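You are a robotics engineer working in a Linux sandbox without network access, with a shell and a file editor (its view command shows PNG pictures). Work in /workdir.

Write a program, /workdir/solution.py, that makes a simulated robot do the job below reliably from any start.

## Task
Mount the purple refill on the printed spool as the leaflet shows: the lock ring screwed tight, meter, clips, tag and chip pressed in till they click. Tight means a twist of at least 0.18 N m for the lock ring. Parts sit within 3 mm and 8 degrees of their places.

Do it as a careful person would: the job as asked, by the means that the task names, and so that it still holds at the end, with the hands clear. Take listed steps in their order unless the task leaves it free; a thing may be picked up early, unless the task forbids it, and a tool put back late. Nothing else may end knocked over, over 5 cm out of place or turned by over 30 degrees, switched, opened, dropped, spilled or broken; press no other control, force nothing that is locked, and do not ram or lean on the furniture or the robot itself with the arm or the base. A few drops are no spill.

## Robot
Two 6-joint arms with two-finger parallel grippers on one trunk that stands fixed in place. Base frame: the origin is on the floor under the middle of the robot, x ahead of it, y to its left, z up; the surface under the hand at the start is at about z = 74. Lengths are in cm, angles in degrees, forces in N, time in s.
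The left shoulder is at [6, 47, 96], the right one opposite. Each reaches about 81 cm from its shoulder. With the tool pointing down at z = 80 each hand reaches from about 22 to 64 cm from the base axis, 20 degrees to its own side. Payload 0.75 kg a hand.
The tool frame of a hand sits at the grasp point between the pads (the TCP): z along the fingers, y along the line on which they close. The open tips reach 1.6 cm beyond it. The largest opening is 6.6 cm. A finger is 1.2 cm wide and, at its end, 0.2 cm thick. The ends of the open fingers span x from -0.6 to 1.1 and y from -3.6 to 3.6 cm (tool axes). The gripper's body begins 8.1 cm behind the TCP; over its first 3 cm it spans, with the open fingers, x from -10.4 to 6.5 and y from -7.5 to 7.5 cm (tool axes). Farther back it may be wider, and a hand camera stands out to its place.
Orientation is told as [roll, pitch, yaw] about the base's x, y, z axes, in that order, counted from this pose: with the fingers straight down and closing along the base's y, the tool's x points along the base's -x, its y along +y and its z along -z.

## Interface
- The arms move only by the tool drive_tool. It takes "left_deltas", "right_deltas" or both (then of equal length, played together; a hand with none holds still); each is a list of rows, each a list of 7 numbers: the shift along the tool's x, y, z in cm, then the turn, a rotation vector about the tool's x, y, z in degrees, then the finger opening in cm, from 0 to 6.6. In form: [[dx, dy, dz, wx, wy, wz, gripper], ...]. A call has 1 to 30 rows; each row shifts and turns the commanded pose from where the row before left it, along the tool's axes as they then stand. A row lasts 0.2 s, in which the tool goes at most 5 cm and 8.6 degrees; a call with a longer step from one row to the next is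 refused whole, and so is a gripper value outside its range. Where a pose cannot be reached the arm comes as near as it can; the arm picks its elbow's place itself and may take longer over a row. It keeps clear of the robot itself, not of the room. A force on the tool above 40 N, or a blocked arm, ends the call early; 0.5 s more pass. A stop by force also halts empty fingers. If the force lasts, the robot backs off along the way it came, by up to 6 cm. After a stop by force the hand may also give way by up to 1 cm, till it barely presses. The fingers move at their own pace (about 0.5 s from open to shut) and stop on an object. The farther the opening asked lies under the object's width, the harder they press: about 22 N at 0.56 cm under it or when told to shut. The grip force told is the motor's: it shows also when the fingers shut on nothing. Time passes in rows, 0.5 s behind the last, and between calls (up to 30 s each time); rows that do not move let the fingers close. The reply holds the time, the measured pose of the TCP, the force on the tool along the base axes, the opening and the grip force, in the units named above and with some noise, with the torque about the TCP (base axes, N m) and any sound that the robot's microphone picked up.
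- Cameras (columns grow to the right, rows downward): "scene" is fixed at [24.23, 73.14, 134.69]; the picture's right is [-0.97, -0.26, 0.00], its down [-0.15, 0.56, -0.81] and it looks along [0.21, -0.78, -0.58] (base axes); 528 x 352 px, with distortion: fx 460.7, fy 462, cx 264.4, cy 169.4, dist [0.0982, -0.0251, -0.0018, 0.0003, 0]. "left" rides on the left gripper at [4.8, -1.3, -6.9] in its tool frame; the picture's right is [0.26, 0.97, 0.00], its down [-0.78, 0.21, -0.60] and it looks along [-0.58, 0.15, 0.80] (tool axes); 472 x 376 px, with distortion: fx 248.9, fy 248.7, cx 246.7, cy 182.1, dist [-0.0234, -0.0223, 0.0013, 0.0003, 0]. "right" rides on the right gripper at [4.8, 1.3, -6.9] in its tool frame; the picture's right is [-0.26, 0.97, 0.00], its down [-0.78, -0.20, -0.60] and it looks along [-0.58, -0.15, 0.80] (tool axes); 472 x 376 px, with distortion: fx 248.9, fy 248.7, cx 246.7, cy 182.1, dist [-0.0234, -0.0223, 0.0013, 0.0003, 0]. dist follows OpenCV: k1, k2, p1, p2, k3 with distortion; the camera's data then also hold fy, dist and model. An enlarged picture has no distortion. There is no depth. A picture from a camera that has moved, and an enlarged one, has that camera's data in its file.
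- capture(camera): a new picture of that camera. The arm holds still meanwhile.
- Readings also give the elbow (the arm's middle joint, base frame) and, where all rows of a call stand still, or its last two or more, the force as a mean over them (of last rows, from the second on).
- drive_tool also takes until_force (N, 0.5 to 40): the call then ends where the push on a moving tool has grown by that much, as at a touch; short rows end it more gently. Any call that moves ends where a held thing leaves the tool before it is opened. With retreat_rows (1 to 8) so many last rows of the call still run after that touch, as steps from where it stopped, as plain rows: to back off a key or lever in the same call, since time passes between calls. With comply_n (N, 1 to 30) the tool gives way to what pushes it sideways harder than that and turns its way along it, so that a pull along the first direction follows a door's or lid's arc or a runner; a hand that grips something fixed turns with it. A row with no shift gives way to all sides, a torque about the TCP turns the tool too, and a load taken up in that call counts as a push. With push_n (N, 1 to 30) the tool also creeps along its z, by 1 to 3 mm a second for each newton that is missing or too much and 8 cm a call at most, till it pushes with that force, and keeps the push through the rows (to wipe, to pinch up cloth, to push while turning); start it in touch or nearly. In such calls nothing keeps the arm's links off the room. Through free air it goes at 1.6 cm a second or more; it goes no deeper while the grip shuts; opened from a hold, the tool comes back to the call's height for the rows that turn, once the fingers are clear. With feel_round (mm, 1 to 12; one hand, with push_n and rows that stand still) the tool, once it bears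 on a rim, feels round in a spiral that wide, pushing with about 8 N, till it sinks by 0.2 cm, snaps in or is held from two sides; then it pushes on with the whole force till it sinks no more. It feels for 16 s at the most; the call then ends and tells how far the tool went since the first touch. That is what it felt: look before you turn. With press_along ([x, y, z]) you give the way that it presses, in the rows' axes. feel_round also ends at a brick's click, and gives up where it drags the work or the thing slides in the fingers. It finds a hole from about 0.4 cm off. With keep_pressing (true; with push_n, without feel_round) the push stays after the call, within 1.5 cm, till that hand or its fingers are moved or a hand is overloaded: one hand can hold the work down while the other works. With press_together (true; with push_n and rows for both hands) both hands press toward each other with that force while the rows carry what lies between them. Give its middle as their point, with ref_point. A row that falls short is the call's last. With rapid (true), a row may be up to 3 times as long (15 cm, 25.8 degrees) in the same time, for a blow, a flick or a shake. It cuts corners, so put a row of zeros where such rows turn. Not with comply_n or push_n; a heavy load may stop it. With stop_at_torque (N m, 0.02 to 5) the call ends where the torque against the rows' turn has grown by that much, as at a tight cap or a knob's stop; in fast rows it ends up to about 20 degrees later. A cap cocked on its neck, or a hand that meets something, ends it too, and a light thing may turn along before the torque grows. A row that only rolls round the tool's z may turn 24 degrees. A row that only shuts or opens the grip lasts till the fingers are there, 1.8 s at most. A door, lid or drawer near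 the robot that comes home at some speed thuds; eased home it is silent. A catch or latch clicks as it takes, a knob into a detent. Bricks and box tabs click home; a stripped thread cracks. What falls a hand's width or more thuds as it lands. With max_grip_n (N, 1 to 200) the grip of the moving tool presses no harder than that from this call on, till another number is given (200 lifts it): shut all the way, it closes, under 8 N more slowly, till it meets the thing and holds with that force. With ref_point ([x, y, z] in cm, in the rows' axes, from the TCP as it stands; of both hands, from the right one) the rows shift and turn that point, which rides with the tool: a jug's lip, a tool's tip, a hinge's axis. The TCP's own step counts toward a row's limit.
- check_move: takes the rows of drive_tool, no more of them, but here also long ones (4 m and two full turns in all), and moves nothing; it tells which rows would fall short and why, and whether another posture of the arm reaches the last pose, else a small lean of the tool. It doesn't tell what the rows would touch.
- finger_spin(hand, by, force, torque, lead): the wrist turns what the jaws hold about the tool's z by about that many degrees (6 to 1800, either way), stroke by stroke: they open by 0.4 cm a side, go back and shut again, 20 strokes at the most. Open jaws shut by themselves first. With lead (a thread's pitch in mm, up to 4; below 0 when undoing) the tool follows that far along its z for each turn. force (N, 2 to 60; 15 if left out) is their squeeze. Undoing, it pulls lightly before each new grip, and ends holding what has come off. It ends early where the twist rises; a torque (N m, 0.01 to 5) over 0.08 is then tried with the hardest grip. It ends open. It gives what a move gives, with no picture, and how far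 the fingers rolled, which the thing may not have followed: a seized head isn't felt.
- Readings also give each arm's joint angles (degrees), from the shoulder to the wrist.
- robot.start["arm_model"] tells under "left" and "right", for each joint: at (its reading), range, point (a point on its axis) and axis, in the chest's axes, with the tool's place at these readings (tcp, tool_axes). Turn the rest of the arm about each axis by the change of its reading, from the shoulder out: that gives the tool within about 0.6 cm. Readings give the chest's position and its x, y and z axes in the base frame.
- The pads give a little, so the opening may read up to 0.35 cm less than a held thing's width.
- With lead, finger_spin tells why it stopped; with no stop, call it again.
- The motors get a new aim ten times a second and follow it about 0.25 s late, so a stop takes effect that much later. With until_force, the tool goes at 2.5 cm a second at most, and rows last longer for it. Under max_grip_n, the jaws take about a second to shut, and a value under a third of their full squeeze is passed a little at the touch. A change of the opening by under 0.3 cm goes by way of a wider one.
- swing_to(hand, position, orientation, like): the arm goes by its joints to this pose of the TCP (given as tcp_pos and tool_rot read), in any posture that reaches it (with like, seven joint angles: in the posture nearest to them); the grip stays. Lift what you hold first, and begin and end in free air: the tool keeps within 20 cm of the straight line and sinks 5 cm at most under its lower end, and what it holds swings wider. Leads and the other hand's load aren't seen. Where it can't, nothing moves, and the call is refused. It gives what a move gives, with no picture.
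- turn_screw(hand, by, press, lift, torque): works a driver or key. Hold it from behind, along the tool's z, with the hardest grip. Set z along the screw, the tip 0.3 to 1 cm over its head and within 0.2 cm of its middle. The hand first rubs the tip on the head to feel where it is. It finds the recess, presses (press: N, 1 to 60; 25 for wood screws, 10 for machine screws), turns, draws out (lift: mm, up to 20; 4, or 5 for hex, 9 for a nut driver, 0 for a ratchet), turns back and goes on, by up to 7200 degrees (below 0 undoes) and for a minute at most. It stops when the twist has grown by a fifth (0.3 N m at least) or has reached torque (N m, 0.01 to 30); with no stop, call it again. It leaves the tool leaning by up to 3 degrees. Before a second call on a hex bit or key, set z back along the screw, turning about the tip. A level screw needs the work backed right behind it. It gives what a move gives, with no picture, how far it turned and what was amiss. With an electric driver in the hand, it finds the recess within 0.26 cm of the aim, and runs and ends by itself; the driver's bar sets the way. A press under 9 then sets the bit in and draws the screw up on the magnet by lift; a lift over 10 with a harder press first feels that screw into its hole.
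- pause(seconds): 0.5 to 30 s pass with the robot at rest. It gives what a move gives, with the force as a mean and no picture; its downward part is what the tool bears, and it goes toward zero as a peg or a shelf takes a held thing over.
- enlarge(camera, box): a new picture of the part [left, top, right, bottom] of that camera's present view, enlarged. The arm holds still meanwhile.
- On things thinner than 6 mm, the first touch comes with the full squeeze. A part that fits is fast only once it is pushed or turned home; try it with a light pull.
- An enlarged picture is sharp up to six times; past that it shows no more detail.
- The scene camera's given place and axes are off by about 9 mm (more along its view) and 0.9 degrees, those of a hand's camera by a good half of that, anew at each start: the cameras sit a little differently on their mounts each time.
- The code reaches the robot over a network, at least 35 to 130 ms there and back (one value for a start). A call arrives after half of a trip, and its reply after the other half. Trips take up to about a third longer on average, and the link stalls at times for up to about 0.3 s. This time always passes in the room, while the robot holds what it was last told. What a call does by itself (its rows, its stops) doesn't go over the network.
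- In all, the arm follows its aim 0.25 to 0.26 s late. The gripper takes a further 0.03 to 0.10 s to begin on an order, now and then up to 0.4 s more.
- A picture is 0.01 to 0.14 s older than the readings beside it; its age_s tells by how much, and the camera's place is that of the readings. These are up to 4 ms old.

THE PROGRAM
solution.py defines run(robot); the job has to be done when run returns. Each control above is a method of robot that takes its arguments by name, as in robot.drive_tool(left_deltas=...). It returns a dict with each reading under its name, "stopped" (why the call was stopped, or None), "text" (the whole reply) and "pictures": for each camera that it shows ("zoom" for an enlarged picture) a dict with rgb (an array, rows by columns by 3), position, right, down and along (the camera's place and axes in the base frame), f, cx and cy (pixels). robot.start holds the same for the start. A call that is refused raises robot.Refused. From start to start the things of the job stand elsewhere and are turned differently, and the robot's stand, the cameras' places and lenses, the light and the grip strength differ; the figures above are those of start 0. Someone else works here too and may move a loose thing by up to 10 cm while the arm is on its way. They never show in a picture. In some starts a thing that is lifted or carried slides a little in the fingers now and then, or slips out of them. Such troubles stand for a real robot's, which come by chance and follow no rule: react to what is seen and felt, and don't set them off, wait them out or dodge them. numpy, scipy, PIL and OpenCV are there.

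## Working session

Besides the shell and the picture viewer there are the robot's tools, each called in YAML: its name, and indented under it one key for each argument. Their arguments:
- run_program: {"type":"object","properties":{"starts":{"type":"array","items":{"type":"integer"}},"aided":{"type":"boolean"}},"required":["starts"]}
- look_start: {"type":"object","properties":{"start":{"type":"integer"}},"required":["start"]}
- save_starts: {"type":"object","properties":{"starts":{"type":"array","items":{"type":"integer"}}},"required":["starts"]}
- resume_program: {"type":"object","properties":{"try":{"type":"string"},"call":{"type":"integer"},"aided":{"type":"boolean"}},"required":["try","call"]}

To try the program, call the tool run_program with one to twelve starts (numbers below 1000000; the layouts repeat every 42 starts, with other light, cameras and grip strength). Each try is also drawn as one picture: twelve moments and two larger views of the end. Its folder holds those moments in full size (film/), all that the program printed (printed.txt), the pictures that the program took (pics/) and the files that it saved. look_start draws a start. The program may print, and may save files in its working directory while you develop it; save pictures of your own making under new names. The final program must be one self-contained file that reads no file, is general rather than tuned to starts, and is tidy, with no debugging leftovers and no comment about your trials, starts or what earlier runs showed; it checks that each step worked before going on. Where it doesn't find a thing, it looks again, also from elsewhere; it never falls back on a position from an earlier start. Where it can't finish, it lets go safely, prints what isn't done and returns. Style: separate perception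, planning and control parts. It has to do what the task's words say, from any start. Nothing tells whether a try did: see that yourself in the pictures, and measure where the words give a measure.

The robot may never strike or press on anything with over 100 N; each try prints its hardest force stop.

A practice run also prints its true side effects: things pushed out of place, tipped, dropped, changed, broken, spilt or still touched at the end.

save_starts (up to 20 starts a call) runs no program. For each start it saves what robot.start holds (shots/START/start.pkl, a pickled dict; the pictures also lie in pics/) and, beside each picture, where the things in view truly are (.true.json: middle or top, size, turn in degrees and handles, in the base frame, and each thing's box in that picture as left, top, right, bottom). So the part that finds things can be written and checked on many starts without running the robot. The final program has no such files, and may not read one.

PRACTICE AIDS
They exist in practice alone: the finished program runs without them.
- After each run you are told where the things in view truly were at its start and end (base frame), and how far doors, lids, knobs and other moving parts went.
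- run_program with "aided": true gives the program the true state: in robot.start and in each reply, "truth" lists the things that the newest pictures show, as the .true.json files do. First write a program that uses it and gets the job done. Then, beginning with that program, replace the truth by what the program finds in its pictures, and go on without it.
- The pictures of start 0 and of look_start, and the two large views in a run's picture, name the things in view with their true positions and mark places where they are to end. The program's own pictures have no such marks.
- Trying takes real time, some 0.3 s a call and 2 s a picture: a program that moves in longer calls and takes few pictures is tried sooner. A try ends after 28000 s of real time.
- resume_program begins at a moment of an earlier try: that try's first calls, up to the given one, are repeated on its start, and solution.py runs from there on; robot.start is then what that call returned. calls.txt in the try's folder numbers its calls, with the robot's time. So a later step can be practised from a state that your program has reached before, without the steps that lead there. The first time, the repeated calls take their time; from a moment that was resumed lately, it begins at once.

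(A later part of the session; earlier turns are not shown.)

View /workdir/runs/049_start41/film.png

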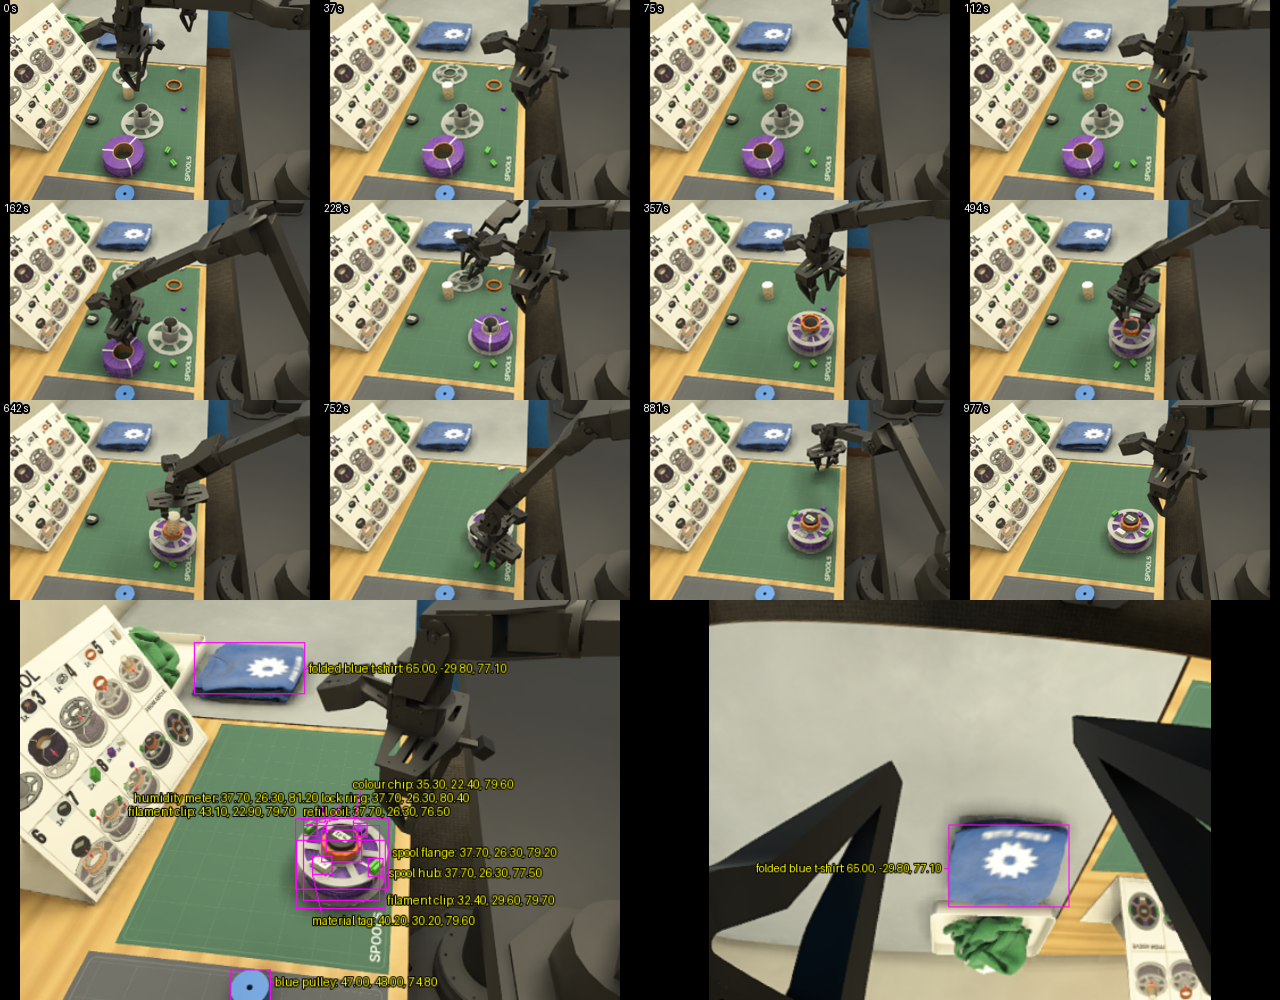

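```bash
cd /workdir && cat runs/049_start41/printed.txt; sed -n 480,744p runs/049_start41/calls.txt | tr '\n' ';' | cut -c1-7000; ls runs/049_start41/film; ls runs/049_start41/pics | grep png | tr '\n' ' '
```

```text
Done: the calibration.
Trouble with the hub: the clip is not where it was.
Done: the hub.
Done: the coil.
Done: the flange.
Done: the lock ring.
Done: screwing the lock ring tight.
Done: the pod.
Done: the meter.
Trouble with the clip: stopped in row 3 (left hand): the force on the tool passed its limit at 47 N (the readings are from after the stop); the commanded pose is now the measured one.
Trouble with the clip: the flange is not where it was.
Done: the clip.
Done: the clip.
Done: the tag.
Done: the chip.
The refill is mounted.
480 649.5 s drive_tool;481 651.1 s drive_tool;482 653.5 s drive_tool;483 653.5 s enlarge;484 653.7 s enlarge;485 653.9 s check_move;486 654.0 s check_move;487 655.3 s drive_tool;488 657.5 s drive_tool;489 658.5 s drive_tool;490 658.6 s enlarge;491 660.0 s drive_tool;492 660.9 s drive_tool;493 661.0 s enlarge;494 662.3 s drive_tool;495 666.1 s drive_tool;496 669.9 s drive_tool;497 673.7 s drive_tool;498 677.5 s drive_tool;499 679.0 s drive_tool;500 679.0 s enlarge;501 680.4 s drive_tool;502 680.5 s enlarge;503 682.3 s drive_tool;504 683.7 s drive_tool;505 685.5 s drive_tool;506 686.5 s drive_tool;507 686.5 s enlarge;508 686.6 s enlarge;509 690.5 s drive_tool;510 690.5 s enlarge;511 690.6 s enlarge;512 694.4 s drive_tool;513 695.8 s drive_tool;514 697.2 s drive_tool;515 698.5 s drive_tool;516 699.9 s drive_tool;517 702.3 s drive_tool;518 702.4 s enlarge;519 702.5 s enlarge;520 702.7 s check_move;521 702.8 s check_move;522 704.0 s drive_tool;523 705.6 s drive_tool;524 706.5 s drive_tool;525 706.6 s enlarge;526 708.2 s drive_tool;527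 709.6 s drive_tool;528 710.9 s drive_tool;529 713.5 s drive_tool;530 714.4 s drive_tool;531 714.5 s enlarge;532 714.7 s enlarge;533 714.9 s enlarge;534 715.1 s enlarge;535 715.4 s enlarge;536 715.5 s enlarge;537 715.7 s enlarge;538 717.4 s drive_tool;539 717.5 s enlarge;540 719.8 s drive_tool;541 719.9 s enlarge;542 721.8 s drive_tool;543 721.9 s enlarge;544 722.0 s enlarge;545 722.4 s enlarge;546 722.7 s enlarge;547 724.1 s drive_tool;548 726.6 s drive_tool;549 726.6 s enlarge;550 726.8 s enlarge;551 729.4 s drive_tool;552 731.2 s drive_tool;553 731.3 s enlarge;554 731.7 s check_move;555 731.8 s check_move;556 735.4 s drive_tool;557 736.3 s drive_tool;558 736.4 s enlarge;559 737.5 s drive_tool;560 738.7 s drive_tool;561 738.8 s enlarge;562 740.2 s drive_tool;563 744.2 s drive_tool;564 748.0 s drive_tool;565 751.8 s drive_tool;566 752.8 s drive_tool;567 752.8 s enlarge;568 754.2 s drive_tool;569 754.3 s enlarge;570 755.5 s drive_tool;571 759.0 s drive_tool;572 759.0 s enlarge;573 759.1 s enlarge;574 760.6 s drive_tool;575 761.7 s drive_tool;576 762.7 s drive_tool;577 763.7 s drive_tool;578 763.8 s enlarge;579 764.9 s drive_tool;580 768.7 s drive_tool;581 770.0 s drive_tool;582 771.5 s drive_tool;583 771.5 s enlarge;584 772.9 s drive_tool;585 775.4 s drive_tool;586 775.5 s enlarge;587 775.6 s enlarge;588 776.0 s enlarge;589 776.2 s enlarge;590 777.9 s drive_tool;591 778.0 s enlarge;592 780.3 s drive_tool;593 780.3 s enlarge;594 782.1 s drive_tool;595 782.1 s enlarge;596 783.5 s drive_tool;597 785.7 s drive_tool;598 785.7 s enlarge;599 785.9 s enlarge;600 788.5 s drive_tool;601 790.2 s drive_tool;602 790.3 s enlarge;603 790.6 s check_move;604 790.6 s check_move;605 792.4 s drive_tool;606 793.4 s drive_tool;607 793.4 s enlarge;608 794.5 s drive_tool;609 795.5 s drive_tool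;610 795.5 s enlarge;611 797.0 s drive_tool;612 800.8 s drive_tool;613 804.6 s drive_tool;614 805.5 s drive_tool;615 805.6 s enlarge;616 807.0 s drive_tool;617 807.1 s enlarge;618 808.2 s drive_tool;619 809.2 s drive_tool;620 810.4 s drive_tool;621 811.5 s drive_tool;622 811.6 s enlarge;623 811.7 s enlarge;624 815.5 s drive_tool;625 815.6 s enlarge;626 815.6 s enlarge;627 819.5 s drive_tool;628 823.3 s drive_tool;629 825.1 s drive_tool;630 827.3 s drive_tool;631 828.7 s drive_tool;632 829.9 s drive_tool;633 831.2 s drive_tool;634 831.3 s enlarge;635 831.4 s enlarge;636 831.5 s check_move;637 831.6 s check_move;638 833.1 s drive_tool;639 834.6 s drive_tool;640 835.6 s drive_tool;641 835.6 s enlarge;642 837.0 s drive_tool;643 837.0 s enlarge;644 838.5 s drive_tool;645 842.3 s drive_tool;646 843.2 s drive_tool;647 843.3 s enlarge;648 844.7 s drive_tool;649 844.8 s enlarge;650 846.0 s drive_tool;651 847.5 s drive_tool;652 848.6 s drive_tool;653 850.0 s drive_tool;654 851.0 s drive_tool;655 851.0 s enlarge;656 851.1 s enlarge;657 855.0 s drive_tool;658 855.0 s enlarge;659 855.1 s enlarge;660 858.9 s drive_tool;661 860.7 s drive_tool;662 862.0 s drive_tool;663 863.1 s drive_tool;664 864.9 s drive_tool;665 866.3 s drive_tool;666 867.6 s drive_tool;667 869.0 s drive_tool;668 869.0 s enlarge;669 869.2 s enlarge;670 869.3 s check_move;671 869.4 s check_move;672 870.8 s drive_tool;673 873.4 s drive_tool;674 874.3 s drive_tool;675 874.4 s enlarge;676 875.7 s drive_tool;677 875.7 s enlarge;678 877.0 s drive_tool;679 880.8 s drive_tool;680 884.6 s drive_tool;681 888.4 s drive_tool;682 892.2 s drive_tool;683 893.1 s drive_tool;684 893.2 s enlarge;685 895.0 s drive_tool;686 895.1 s enlarge;687 898.0 s drive_tool;688 899.3 s drive_tool;689 901.5 s drive_tool;690 902.5 s drive_tool;691 902.5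 s enlarge;692 902.9 s enlarge;693 903.9 s drive_tool;694 907.7 s drive_tool;695 907.8 s enlarge;696 907.9 s enlarge;697 911.7 s drive_tool;698 913.3 s drive_tool;699 914.4 s drive_tool;700 915.6 s drive_tool;701 917.3 s drive_tool;702 918.7 s drive_tool;703 919.8 s drive_tool;704 923.2 s drive_tool;705 923.3 s enlarge;706 923.4 s enlarge;707 923.5 s check_move;708 923.6 s check_move;709 925.0 s drive_tool;710 926.5 s drive_tool;711 927.5 s drive_tool;712 927.6 s enlarge;713 928.7 s drive_tool;714 929.7 s drive_tool;715 929.8 s enlarge;716 931.2 s drive_tool;717 935.0 s drive_tool;718 936.0 s drive_tool;719 936.0 s enlarge;720 937.4 s drive_tool;721 937.5 s enlarge;722 938.9 s drive_tool;723 942.6 s drive_tool;724 943.8 s drive_tool;725 943.8 s enlarge;726 943.9 s enlarge;727 947.7 s drive_tool;728 947.8 s enlarge;729 947.9 s enlarge;730 951.7 s drive_tool;731 955.5 s drive_tool;732 959.3 s drive_tool;733 963.1 s drive_tool;734 964.7 s drive_tool;735 965.7 s drive_tool;736 966.6 s drive_tool;737 968.3 s drive_tool;738 969.7 s drive_tool;739 970.8 s drive_tool;740 974.0 s drive_tool;741 974.0 s enlarge;742 974.2 s enlarge;743 975.4 s drive_tool;744 977.0 s drive_tool;
00_0s.png
01_37s.png
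02_75s.png
03_112s.png
04_162s.png
05_228s.png
06_357s.png
07_494s.png
08_642s.png
09_752s.png
10_881s.png
11_977s.png
000_left.png 000_right.png 000_scene.png 003_zoom.png 004_zoom.png 006_zoom.png 008_zoom.png 009_zoom.png 010_zoom.png 012_zoom.png 013_zoom.png 015_zoom.png 017_zoom.png 018_zoom.png 022_zoom.png 023_zoom.png 024_zoom.png 026_zoom.png 027_zoom.png 031_zoom.png 034_zoom.png 038_zoom.png 039_zoom.png 041_zoom.png 042_zoom.png 047_zoom.png 048_zoom.png 049_zoom.png 052_zoom.png 053_zoom.png 057_zoom.png 058_zoom.png 061_zoom.png 067_zoom.png 068_zoom.png 069_zoom.png 070_zoom.png 071_zoom.png 072_zoom.png 073_zoom.png 075_zoom.png 076_zoom.png 078_zoom.png 079_zoom.png 080_zoom.png 081_zoom.png 084_zoom.png 086_zoom.png 087_zoom.png 092_zoom.png 093_zoom.png 095_zoom.png 102_zoom.png 104_zoom.png 108_zoom.png 109_zoom.png 110_zoom.png 111_zoom.png 112_zoom.png 113_zoom.png 114_zoom.png 115_zoom.png 116_zoom.png 119_zoom.png 120_zoom.png 121_zoom.png 123_zoom.png 125_zoom.png 129_zoom.png 130_zoom.png 136_zoom.png 139_zoom.png 144_zoom.png 146_zoom.png 148_zoom.png 154_zoom.png 160_zoom.png 163_zoom.png 171_zoom.png 173_zoom.png 179_zoom.png 182_zoom.png 184_zoom.png 185_zoom.png 198_zoom.png 199_zoom.png 204_zoom.png 208_zoom.png 212_zoom.png 214_zoom.png 219_zoom.png 226_zoom.png 234_zoom.png 238_zoom.png 242_zoom.png 244_zoom.png 249_zoom.png 250_zoom.png 252_zoom.png 253_zoom.png 263_zoom.png 264_zoom.png 268_zoom.png 271_zoom.png 277_zoom.png 279_zoom.png 285_zoom.png 286_zoom.png 289_zoom.png 290_zoom.png 291_zoom.png 300_zoom.png 301_zoom.png 304_zoom.png 325_zoom.png 326_zoom.png 329_zoom.png 349_zoom.png 350_zoom.png 354_zoom.png 374_zoom.png 375_zoom.png 378_zoom.png 399_zoom.png 400_zoom.png 403_zoom.png 423_zoom.png 424_zoom.png 427_zoom.png 449_zoom.png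 450_zoom.png 454_zoom.png 477_zoom.png 478_zoom.png 481_zoom.png 498_zoom.png 499_zoom.png 503_zoom.png 505_zoom.png 509_zoom.png 511_zoom.png 516_zoom.png 517_zoom.png 519_zoom.png 520_zoom.png 521_zoom.png 532_zoom.png 533_zoom.png 539_zoom.png 542_zoom.png 550_zoom.png 552_zoom.png 557_zoom.png 558_zoom.png 560_zoom.png 561_zoom.png 568_zoom.png 569_zoom.png 575_zoom.png 582_zoom.png 583_zoom.png 584_zoom.png 585_zoom.png 586_zoom.png 587_zoom.png 588_zoom.png 590_zoom.png 592_zoom.png 594_zoom.png 595_zoom.png 596_zoom.png 597_zoom.png 600_zoom.png 601_zoom.png 604_zoom.png 609_zoom.png 612_zoom.png 619_zoom.png 621_zoom.png 624_zoom.png 625_zoom.png 630_zoom.png 635_zoom.png 638_zoom.png 639_zoom.png 640_zoom.png 641_zoom.png 643_zoom.png 645_zoom.png 647_zoom.png 650_zoom.png 651_zoom.png 654_zoom.png 660_zoom.png 663_zoom.png 668_zoom.png 670_zoom.png 675_zoom.png 676_zoom.png 678_zoom.png 679_zoom.png 687_zoom.png 688_zoom.png 695_zoom.png 697_zoom.png 701_zoom.png 703_zoom.png 709_zoom.png 710_zoom.png 712_zoom.png 713_zoom.png 722_zoom.png 723_zoom.png 729_zoom.png 731_zoom.png 739_zoom.png 741_zoom.png 746_zoom.png 747_zoom.png 750_zoom.png 751_zoom.png 760_zoom.png 761_zoom.png 768_zoom.png 771_zoom.png 775_zoom.png 777_zoom.png 781_zoom.png 782_zoom.png 784_zoom.png 785_zoom.png 797_zoom.png 798_zoom.png 
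```

```bash
cd /workdir && sed -n 1130,1620p solution.py
```

```text
        fetching = {arm: self.fetching(arm) for arm in self.arms}

        def both_legs(place, narrow, weigh):
            costs = {arm: weigh(arm, place) for arm in self.arms}
            arm = min(self.arms, key=lambda arm: (fetching[arm][0] + costs[arm]).min())
            first, askew = fetching[arm][0] + costs[arm], fetching[arm][1]
            second = min((onward[other] + costs[other] + self.slant).min() for other in self.arms)
            k = first.argmin()
            cost = first[k] + second + narrow + gap(place, self.thing.place) / 30
            return Transfer(arm, self.grips[k], self.grasps[k], place, False, askew[k]), cost

        places.sort(key=lambda entry: both_legs(*entry, self.reaching)[1])
        options = [both_legs(*entry, self.cost) for entry in places[:60]]
        return min([(None, np.inf)] + options, key=lambda option: option[1])


def righting_goals(layout, thing):
    """Poses that set a fallen thing right, at free spots nearby."""
    spots, spare = layout.free_spots(thing)
    order = np.argsort(np.hypot(*(spots - thing.place[:2, 3]).T) / 10 - np.minimum(spare, 5))
    return [upright(*spot, layout.table, yaw) @ righted
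            for spot in spots[order[:180:8]] for yaw in range(0, 360, 45) for righted in RIGHTING[thing.part]]


def view_of(layout, arm, tool, thing):
    """The share of a thing's edges that the hand's camera would see from this tool pose."""
    picture = Picture(arm.lens, arm)
    picture.joints = arm.joints_for(tool)
    return coverage(picture.behind([other for other in layout.things if other is not thing]), thing.part, thing.place)


def choose_view(layout, arm, thing, heading):
    """A tool pose from which the camera sees a thing well, looking along about this heading; None if there is none."""
    options = [(side, tilt, extra) for side in (*(heading + np.arange(0, 360, 45)), outward(arm, thing.middle))
               for tilt in (0, 10, 20, 30, 40, -12, -24) for extra in (0, 4, 9)]
    tools = np.array([arm.viewpoint(thing.middle, 15 + thing.part.radius + extra, tool_down(side, tilt))
                      for side, tilt, extra in options])
    cost = strain(arm, tools) + layout.crowding(arm, shift(z=-1.5) @ tools, arm.grip)
    cost += [abs(wrap(side - heading)) / 90 + (tilt / 20) ** 2 + extra / 9 for side, tilt, extra in options]
    for k in np.argsort(cost)[:20]:
        cost[k] -= 100 + 6 * view_of(layout, arm, tools[k], thing) if np.isfinite(cost[k]) else 0
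    return tools[cost.argmin()] if np.isfinite(cost.min()) else None


def choose_peek(layout, arm, hover, held, base):
    """A tool pose beside the hovering one from which the camera sees the base past the held thing."""
    hold, place = inverse(arm.tool) @ held.place, held.place
    tools = np.array([shift(*step[:2]) @ hover for step in np.r_[arc(5, 0, count=8), arc(9, 0, count=12)]])
    cost = strain(arm, tools) / 20 + layout.crowding(arm, tools, arm.opening, held)
    for k in np.flatnonzero(np.isfinite(cost)):
        held.place = tools[k] @ hold
        cost[k] += gap(tools[k], arm.tool) / 200 - view_of(layout, arm, tools[k], base)
    held.place = place
    return tools[cost.argmin()] if np.isfinite(cost.min()) else hover


def way(layout, arm, goal, held=None):
    """Tool poses that lead to the goal with hand and load clear of things. A load is kept as low as can be."""
    start, count = arm.tool, 24
    points = np.concatenate(hand_points(max(arm.opening, arm.grip), arm.mount))
    lowest = min(start[2, 3], goal[2, 3])
    if held:
        radius = held.part.radius
        foot = np.concatenate([arc(share * radius, 0, count=16)[:, :3] for share in (0.1, 0.6, 1)])
        points = np.r_[points, apply(inverse(start) @ held.place, foot)]
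    elif gap(start, goal) > 8:
        lowest = max(lowest, layout.table + HUB_HEIGHT + 4)
    line, levels = arm.between(start, goal, count), lowest + np.arange(16)
    paths = np.array([[drawn_in(arm, shift(z=level - tool[2, 3]) @ tool) for tool in line] for level in levels])
    swept = moved_points(paths.reshape(-1, 4, 4), points)
    room = np.minimum(layout.clearance(swept, [held]).min(1), swept[..., 2].min(1) - layout.table)
    needed = np.minimum(room, 1.4).reshape(len(levels), -1).round(1).argmax(0)
    level = needed.max()
    if not held:
        return [drawn_in(arm, shift(z=max(levels[level] - end[2, 3], 0)) @ end) for end in (start, goal)] + [goal]
    splits = [(needed[:k + 1].max(), k, needed[k:].max()) for k in range(count + 1)]
    first, k, second = min(splits, key=lambda split: split[0] * split[1] + split[2] * (count - split[1]))
    if abs(first - second) < 3:
        return [paths[level, 0], paths[level, -1], goal]
    return [paths[first, 0], paths[first, k], paths[second, k], paths[second, -1], goal]


def choose_rest(layout, arm, held, otherwise):
    """The nearest free place where the hand can set down what it holds."""
    spots, _ = layout.free_spots(held)
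    places = np.array([upright(*spot, layout.table, yaw_of(held.place)) for spot in spots]).reshape(-1, 4, 4)
    tools = places @ inverse(held.place) @ arm.tool
    cost = strain(arm, tools) + layout.crowding(arm, tools, WIDE_OPEN, held)
    cost += np.hypot(*(spots - held.place[:2, 3]).T) / 5
    return places[cost.argmin()] if np.isfinite(cost).any() else otherwise


# ======================================================================
# Control: one arm with its hand and camera.
# ======================================================================

def to_rows(path):
    """The steps along a path of tool poses, as the robot takes them."""
    return np.array([to_twist(inverse(a) @ b) for a, b in zip(path, path[1:])]) * np.r_[1, 1, 1, [180 / np.pi] * 3]


class Arm:
    """Drives the true tool pose, which is the read one with the calibration's corrections."""

    # For each joint: how far friction holds it behind its aim, and the least step that is worth taking.
    DEAD_BAND = np.radians([0.08, 0.67, 0.38, 0.16, 0.21, 0.08])
    NOTICEABLE = np.radians([0.04, 0.12, 0.2, 0.2, 0.15, 0.1])
    WOBBLE = np.outer(np.repeat([-1.7, 1.5, -1.35, 1.2, -1.05, 0.9, -0.7], 2),
                      np.radians([0.08, 0.62, -0.38, 0.17, -0.25, 0.08]))

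    def __init__(self, robot, hand):
        self.robot, self.hand = robot, hand
        self.chain = Chain(robot.start, hand)
        self.lens = robot.start["pictures"][hand]
        self.told_mount = inverse(self.chain.rest_tool) @ camera_pose(self.lens)
        self.correct(np.zeros(15))
        self.joints, self.aim, self.lag = self.chain.rest.copy(), self.chain.rest.copy(), np.zeros(6)
        self.grip, self.clicks = WIDE_OPEN, 0
        self.read(robot.start)

    def correct(self, corrections):
        """Take on joint offsets (6), a shift of the fingers (3) and a twist of the camera's mount (6)."""
        self.corrections = np.array(corrections)
        self.offsets, self.finger_shift = corrections[:6], shift(*corrections[6:9])
        self.mount = self.told_mount @ from_twist(corrections[9:])

    def true_tool(self, joints):
        return self.chain.forward(joints + self.offsets) @ self.finger_shift

    def joints_for(self, tool):
        return self.chain.posture(tool @ inverse(self.finger_shift)) - self.offsets

    @property
    def tool(self):
        return self.true_tool(self.joints)

    def short_of(self, tool):
        """How far the hand is from a tool pose; a turn counts as the way that it takes the wrist."""
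        return np.abs(difference(tool, self.tool) * Chain.LEVER).max()

    def read(self, reply):
        roll, pitch, yaw = reply[f"{self.hand}_tool_rot"]
        told = upright(*reply[f"{self.hand}_tcp_pos"], yaw) @ turn("y", pitch) @ turn("x", roll) @ turn("y", 180)
        self.joints = self.chain.solve(told, np.radians(reply[f"{self.hand}_joint angles"])[Chain.JOINTS])
        self.opening = reply[f"{self.hand}_opening"]
        self.twist = reply[f"{self.hand}_torque"][2]
        self.squeeze = reply[f"{self.hand}_gripper_force"]

    def call(self, control, **arguments):
        """Use one of the robot's controls, and listen for a part that clicks in or pops out again."""
        reply = getattr(self.robot, control)(**arguments)
        heard = str(reply.get("heard"))
        self.clicks += heard.count("snap") - heard.count("pop")
        return reply

    def deltas(self, rows):
        return {f"{self.hand}_deltas": [[*map(float, row), float(self.grip)] for row in rows]}

    def drive(self, rows):
        """Play rows of six numbers with the present grip; returns why they were stopped, if they were."""
        for first in range(0, len(rows), 30):
            reply = self.call("drive_tool", **self.deltas(rows[first:first + 30]))
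            self.read(reply)
            if reply["stopped"]:
                return reply["stopped"]
        return None

    def can_reach(self, tool):
        """Whether the robot finds that it can take this tool pose without meeting itself."""
        rows = self.rows(self.aim, self.joints_for(tool), 4.0)
        rows = to_rows(self.chain.path(self.aim, self.joints_for(tool), min(len(rows), 30)))
        return "fall short" not in self.call("check_move", **self.deltas(rows))["text"]

    def rows(self, first, last, pace):
        """Rows that lead the commanded pose from one joint aim to another."""
        steps = to_rows(self.chain.path(first, last, 8)).reshape(8, 2, 3)
        shifts, turns = np.linalg.norm(steps, axis=2).max(0) * 8
        return to_rows(self.chain.path(first, last, int(max(shifts / pace, turns / min(7.5, 2.5 * pace + 1))) + 1))

    def between(self, start, end, count):
        return self.chain.path(self.joints_for(start), self.joints_for(end), count, start, end)

    def move(self, goal, pace=4.0):
        """One move toward the goal. It first takes up the slack that friction leaves in the joints."""
        change = self.joints_for(goal) - self.joints
        slack = np.clip(np.abs(change) / self.NOTICEABLE, 0, 1) * (np.sign(change) * self.DEAD_BAND - self.lag)
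        return self.steer([(self.aim + slack, 4.0), (self.aim + slack + change, pace)])

    def settle(self, goal):
        """Move to a goal close by, with a dying wobble of the aim that shakes the joints free of their friction."""
        aim = self.aim - self.lag + self.joints_for(goal) - self.joints
        stopped = self.steer([(aim, 0.6), *((aim + swing, 4.0) for swing in self.WOBBLE), (aim, 4.0)])
        self.lag = self.lag * bool(stopped)
        return stopped

    def steer(self, legs):
        """Lead the command along these legs (joint aim, pace), keeping track of what friction holds back."""
        aims, paces = zip(*legs)
        before, rows = self.joints, list(map(self.rows, [self.aim, *aims], aims, paces))
        stopped = self.drive(np.concatenate(rows))
        moved = self.joints - before
        lag = np.clip(self.lag + aims[-1] - self.aim - moved, -self.DEAD_BAND, self.DEAD_BAND)
        self.lag = np.where(np.abs(moved) > np.radians(0.15), np.sign(moved) * self.DEAD_BAND, lag)
        self.aim = self.joints + self.lag if stopped else aims[-1]
        return stopped

    def lean(self, force, rest, pace=0.3):
        """Press straight down with this force, by aiming past the resting aim as far as the joints give."""
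        give = self.chain.give(self.joints, [0, 0, -force])
        return self.steer([(rest + give, pace)])

    def set_grip(self, opening):
        self.grip = opening
        self.drive([np.zeros(6)])

    def photograph(self, point=None, radius=None):
        """An enlarged picture of the ball of this radius around a point, or else of the whole view."""
        height, width = self.lens["rgb"].shape[:2]
        half = middle = np.array([width, height]) / 2
        if point is not None:
            x, y, depth = apply(inverse(self.tool @ self.mount), point)
            slant = 1 + (x * x + y * y) / depth ** 2
            half = half * np.clip(self.lens["f"] * radius * slant / depth / half[1], 1 / 6, 1)
            middle = np.array([x, y]) / depth * self.lens["f"] + [self.lens["cx"], self.lens["cy"]]
            middle = np.clip(middle, half, np.array([width, height]) - half)
        box = [float(value) for value in np.r_[middle - half, middle + half]]
        return Picture(self.call("enlarge", camera=self.hand, box=box)["pictures"]["zoom"], self)

    def sight(self, rise=17):
        """The camera's frame on the hand, turned so that its z axis passes above the fingers."""
        return self.mount @ turn("x", rise)

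    def viewpoint(self, point, distance, axes):
        """The tool pose with these axes that has the point in sight at this distance."""
        return pose(axes[:3, :3], point - axes[:3, :3] @ apply(self.sight(), [0, 0, distance]))

    def aimed(self, tool, point):
        """The tool pose turned on the spot, as little as needed, to have the point in sight."""
        for _ in range(6):
            sight = tool @ self.sight()
            way = point - sight[:3, 3]
            tool = displaced(tool, np.r_[0, 0, 0, np.cross(sight[:3, 2], way / np.linalg.norm(way))])
        return tool


# ======================================================================
# Control: taking, carrying and fitting one part, guided by the hand's camera.
# ======================================================================

class Trouble(Exception):
    """Something did not go as planned."""


class Slip(Trouble):
    """A part fell out of the fingers."""


class Hand:
    """What one hand does with the parts."""

    TIGHT = 0.33
    DEPTH_DOUBT = {RING: 0.5, POD: 0.9}
    # outward from the shoulder, and across
    NUDGES = ((0, 0, 0), (0, 0, 0), (-0.12, 0, 0), (0, 0.12, 0), (0, -0.12, 0), (0.12, 0, 0))

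    def __init__(self, arm, layout):
        self.arm, self.layout = arm, layout
        self.held = self.grip = self.hold = self.taken_from = None

    # Moving

    def go(self, tool, pace=4.0):
        self.check(self.arm.move(tool, pace))
        if self.arm.short_of(tool) > 2.5:
            raise Trouble("the hand did not get where it was sent")

    def check(self, stopped):
        """After a move: make sure that it ran to its end, and that the load is still in the fingers."""
        if self.held:
            if self.arm.squeeze < 5:
                self.arm.set_grip(0)
            self.held.place = self.arm.tool @ self.hold
            if self.arm.opening < self.grip.width - 0.6:
                thing, self.held = self.held, None
                thing.fallen = True
                raise Slip(f"the {thing.part.name} slipped out of the fingers")
        if stopped:
            raise Trouble(stopped)

    def travel(self, goal):
        """Go to a tool pose, over the things on the table."""
        for tool in way(self.layout, self.arm, goal, self.held):
            if self.arm.short_of(tool) > 0.7 or self.arm.grip > self.arm.opening + 1:
                self.go(tool, 3.0 if self.held else 4.0)

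    def rise(self, height):
        self.go(drawn_in(self.arm, shift(z=height) @ self.arm.tool), 1.0)

    def park(self):
        side = np.sign(self.arm.chain.shoulder[1])
        parked = shift(28, 38 * side, self.layout.table + 26) @ tool_down(-20 * side)
        if np.linalg.norm(difference(parked, self.arm.tool)) > 3:
            self.travel(parked)

    def descend(self, goal, point, tolerance):
        """Come down to a tool pose, and bring a point of the tool to within about this distance of its place."""
        arm = self.arm
        if arm.tool[2, 3] > goal[2, 3] + 0.9:
            self.go(shift(z=0.6) @ goal, 0.6)
        for leeway in (1, 1.1, 1.35, 1.7, 2):
            self.check(arm.settle(goal))
            if np.linalg.norm((apply(goal, point) - apply(arm.tool, point)) * [1, 1, 0.6]) < leeway * tolerance:
                break

    # Looking

    def picture_of(self, thing, margin):
        picture = self.arm.photograph(thing.middle, thing.part.radius + margin)
        return picture.behind([other for other in self.layout.things if other is not thing])

    def locate(self, thing, reach, swing=15, least=CONFIRMING):
        """Correct a thing's place from a picture; it may be this far and this much turned from where it was."""
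        picture = self.picture_of(thing, reach + 0.3)
        if lean_of(thing.place) < 3 and not (thing.fallen and thing.level):
            fit = find_upright(picture, thing.look, thing.place, self.layout.table + thing.level, reach, swing)
        else:
            fit = find_free(picture, thing.part, thing.place, reach, swing)
        if fit.support < least:
            raise Trouble(f"the {thing.part.name} is not where it was")
        self.layout.move(thing, fit.place)

    def look_at(self, thing, heading):
        tool = choose_view(self.layout, self.arm, thing, heading)
        if tool is None:
            raise Trouble(f"there is no way to look at the {thing.part.name}")
        self.travel(tool)

    def inspect_spool(self, swing=15, side=0):
        face = self.layout.mounted(HUB, FLANGE)
        self.look_at(face, outward(self.arm, face.middle) + side)
        self.locate(face, 2.0, swing)

    def follow(self, base):
        """Correct the place of the part that the held one goes on, from what shows of it."""
        face = self.layout.mounted(HUB, FLANGE)
        for thing in {face: None, base: None}:
            fit = refine(self.picture_of(thing, 0.6), thing.look, thing.place, doubt(thing.part, 0.15, 0.05, 0.2, 0.7))
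            if fit.support > USABLE and thing is face:
                self.layout.move(face, fit.place)
            elif fit.support > USABLE:
                thing.place = fit.place

    def check_hold(self):
        """Correct the held part's pose in the hand from a picture; it may have slid or swung in the fingers."""
        thing, arm = self.held, self.arm
        fit = find_held(arm.photograph(thing.middle, thing.part.radius + 1.0), thing.part, arm.tool, self.hold)
        if fit.support > USABLE:
            thing.place, self.hold = fit.place, inverse(arm.tool) @ fit.place

    def check_seat(self, thing, seat):
        """Make sure that a thing sits on its seat, a pose in the base frame; the lock ring may have any yaw."""
        picture = self.picture_of(thing, 1.5)
        within = [0.3, 0.3, self.DEPTH_DOUBT.get(thing.part, 0.3)]
        if thing.part is RING:
            seat = upright(*seat[:3, 3], yaw_of(search(picture, RING, seat, 0.6, yaw_turns(RING, 15, 3))))
        fit = refine(picture, thing.look, seat, doubt(thing.part, 0.2, 0.3, 2, 4))
        off = to_twist(inverse(seat) @ fit.place)
        if fit.support < USABLE or (np.abs(off[:3]) > within).any() or np.degrees(np.abs(off[3:])).max() > 7:
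            raise Trouble(f"the {thing.part.name} is not on its seat")
        return fit.place

    # Taking and letting go

    def grab(self, thing, transfer):
        """Come down on a thing from just over it, and shut the fingers."""
        arm, grip = self.arm, transfer.grip
        arm.grip = opening = opening_for(grip, transfer.askew)
        self.travel(transfer.tool_for(thing.place @ shift(z=thing.part.height - grip.height + 1.2)))
        self.locate(thing, 0.7)
        self.descend(transfer.tool_for(thing.place), TIP, 0.17)
        arm.set_grip(0)
        if not -0.5 < arm.opening - grip.width < 0.35:
            arm.set_grip(opening)
            raise Trouble(f"the fingers did not get hold of the {thing.part.name}")
        self.held, self.grip, self.taken_from = thing, grip, thing.place @ turn("z", transfer.askew)
        self.hold = inverse(arm.tool) @ self.taken_from
        self.hold[1, 3] = inverse(transfer.grasp)[1, 3]
        thing.place = arm.tool @ self.hold

    def take(self, thing, transfer):
        tool = transfer.tool_for(thing.place)
        self.layout.shunned.append((self.arm, tool, 3))
        self.arm.grip = WIDE_OPEN
        self.look_at(thing, np.degrees(np.arctan2(-tool[0, 1], tool[1, 1])))
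        self.locate(thing, 1.5)
        self.grab(thing, transfer)
        self.check_hold()
        self.rise(2)
        self.check_hold()

    def release(self):
        """Open the fingers, and lift them clear of the part."""
        part, grip, self.held = self.held.part, self.grip, None
        self.arm.set_grip(min(grip.width + 1.0, WIDE_OPEN))
        self.rise(part.height - grip.height + 2)

    def put_down(self, place=None):
        """Set the held part down at this place; without one, at the nearest that is free or back where it lay."""
        thing = self.held
        if place is None:
            place = choose_rest(self.layout, self.arm, thing, self.taken_from)
        self.travel(shift(z=1.6) @ place @ inverse(self.hold))
        self.check_hold()
        self.descend(shift(z=-0.05) @ place @ inverse(self.hold), self.hold[:3, 3], 0.25)
        thing.place, thing.level = place, 0.0
        self.release()
        if lean_of(place) < 3:
            self.locate(thing, 1.0)

    # Fitting

    def off_seat(self, base, pose_on_base):
        """How far the held part is beside its pose on the base, and how far over it."""
        x, y, height = (inverse(base.place @ pose_on_base) @ self.held.place)[:3, 3]
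        return np.hypot(x, y), height

    def over(self, base, pose_on_base, height):
        """The tool pose that has the held part this high over its pose on the base."""
        return base.place @ shift(z=height) @ pose_on_base @ inverse(self.hold)

    def approach(self, base, pose_on_base, height):
        """Carry the held part to this height over its seat, and make sure that the spool is still there."""
        face = self.layout.mounted(HUB, FLANGE)
        if self.held.part is COIL:
            self.travel(choose_peek(self.layout, self.arm, self.over(base, pose_on_base, height), self.held, face))
            self.locate(face, 1.5)
        self.travel(self.over(base, pose_on_base, height))
        self.check_hold()
        if self.held.part is not COIL:
            self.locate(face, 0.8, 0, least=USABLE)

    def align(self, base, pose_on_base, height):
        """Bring the held part to this height over its seat, and exactly in line with it."""
        self.check_hold()
        self.follow(base)
        self.descend(self.over(base, pose_on_base, height), self.hold[:3, 3], 0.11)

    def lower(self, base, pose_on_base, end):
        """Lower the held part in short steps to this height, or until it is held up."""
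        start = self.off_seat(base, pose_on_base)[1]
        for height in np.linspace(start, end, int(abs(start - end) / 1.1) + 2)[1:]:
            goal = self.over(base, pose_on_base, height)
            self.go(goal, 0.25)
            if self.off_seat(base, pose_on_base)[1] > height + 0.25:
                self.check(self.arm.settle(goal))
            if self.off_seat(base, pose_on_base)[1] > height + 0.35:
                break

    def has_entered(self, seat, base, pose_on_base, depth):
        beside, height = self.off_seat(base, pose_on_base)
        return beside < 0.3 and height < seat.entry - depth

    def slide_on(self, seat, base, pose_on_base):
        """Lower the held part onto or into the hub; returns whether it went down as far as it should."""
        self.lower(base, pose_on_base, seat.entry - 0.55)
        if not self.has_entered(seat, base, pose_on_base, 0.23):
            return False
        if seat.end < seat.entry - 1:
            self.lower(base, pose_on_base, seat.end)
        return self.off_seat(base, pose_on_base)[1] < seat.end + 0.45

    def press_in(self, seat, base, pose_on_base):
        """Press the held part onto its seat harder and harder; returns whether it clicked."""
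        arm, clicks = self.arm, self.arm.clicks
        self.lower(base, pose_on_base, 0)
        rest, before = arm.aim, arm.joints
        for force in (6, 11, 16, 22):
            if arm.clicks == clicks and (force < 12 or self.has_entered(seat, base, pose_on_base, 0.15)):
                self.check(arm.lean(force, rest))
        if arm.aim is not rest:
            self.check(arm.steer([(rest + arm.joints - before, 0.3)]))
        return arm.clicks > clicks

    def mount(self, seat, base, pose_on_base):
        """Put the held part on its seat and let go of it. If it catches on the rim, try again a hair to the side."""
        for nudge in self.NUDGES:
            self.approach(base, pose_on_base, seat.entry + 1.6)
            self.descend(self.over(base, pose_on_base, seat.entry + 0.7), self.hold[:3, 3], np.inf)
            aim = shift(*apply(turn("z", outward(self.arm, base.middle) - yaw_of(base.place)), nudge)) @ pose_on_base
            self.align(base, aim, seat.entry + 0.45)
            if (self.press_in if seat.clicks else self.slide_on)(seat, base, aim):
```

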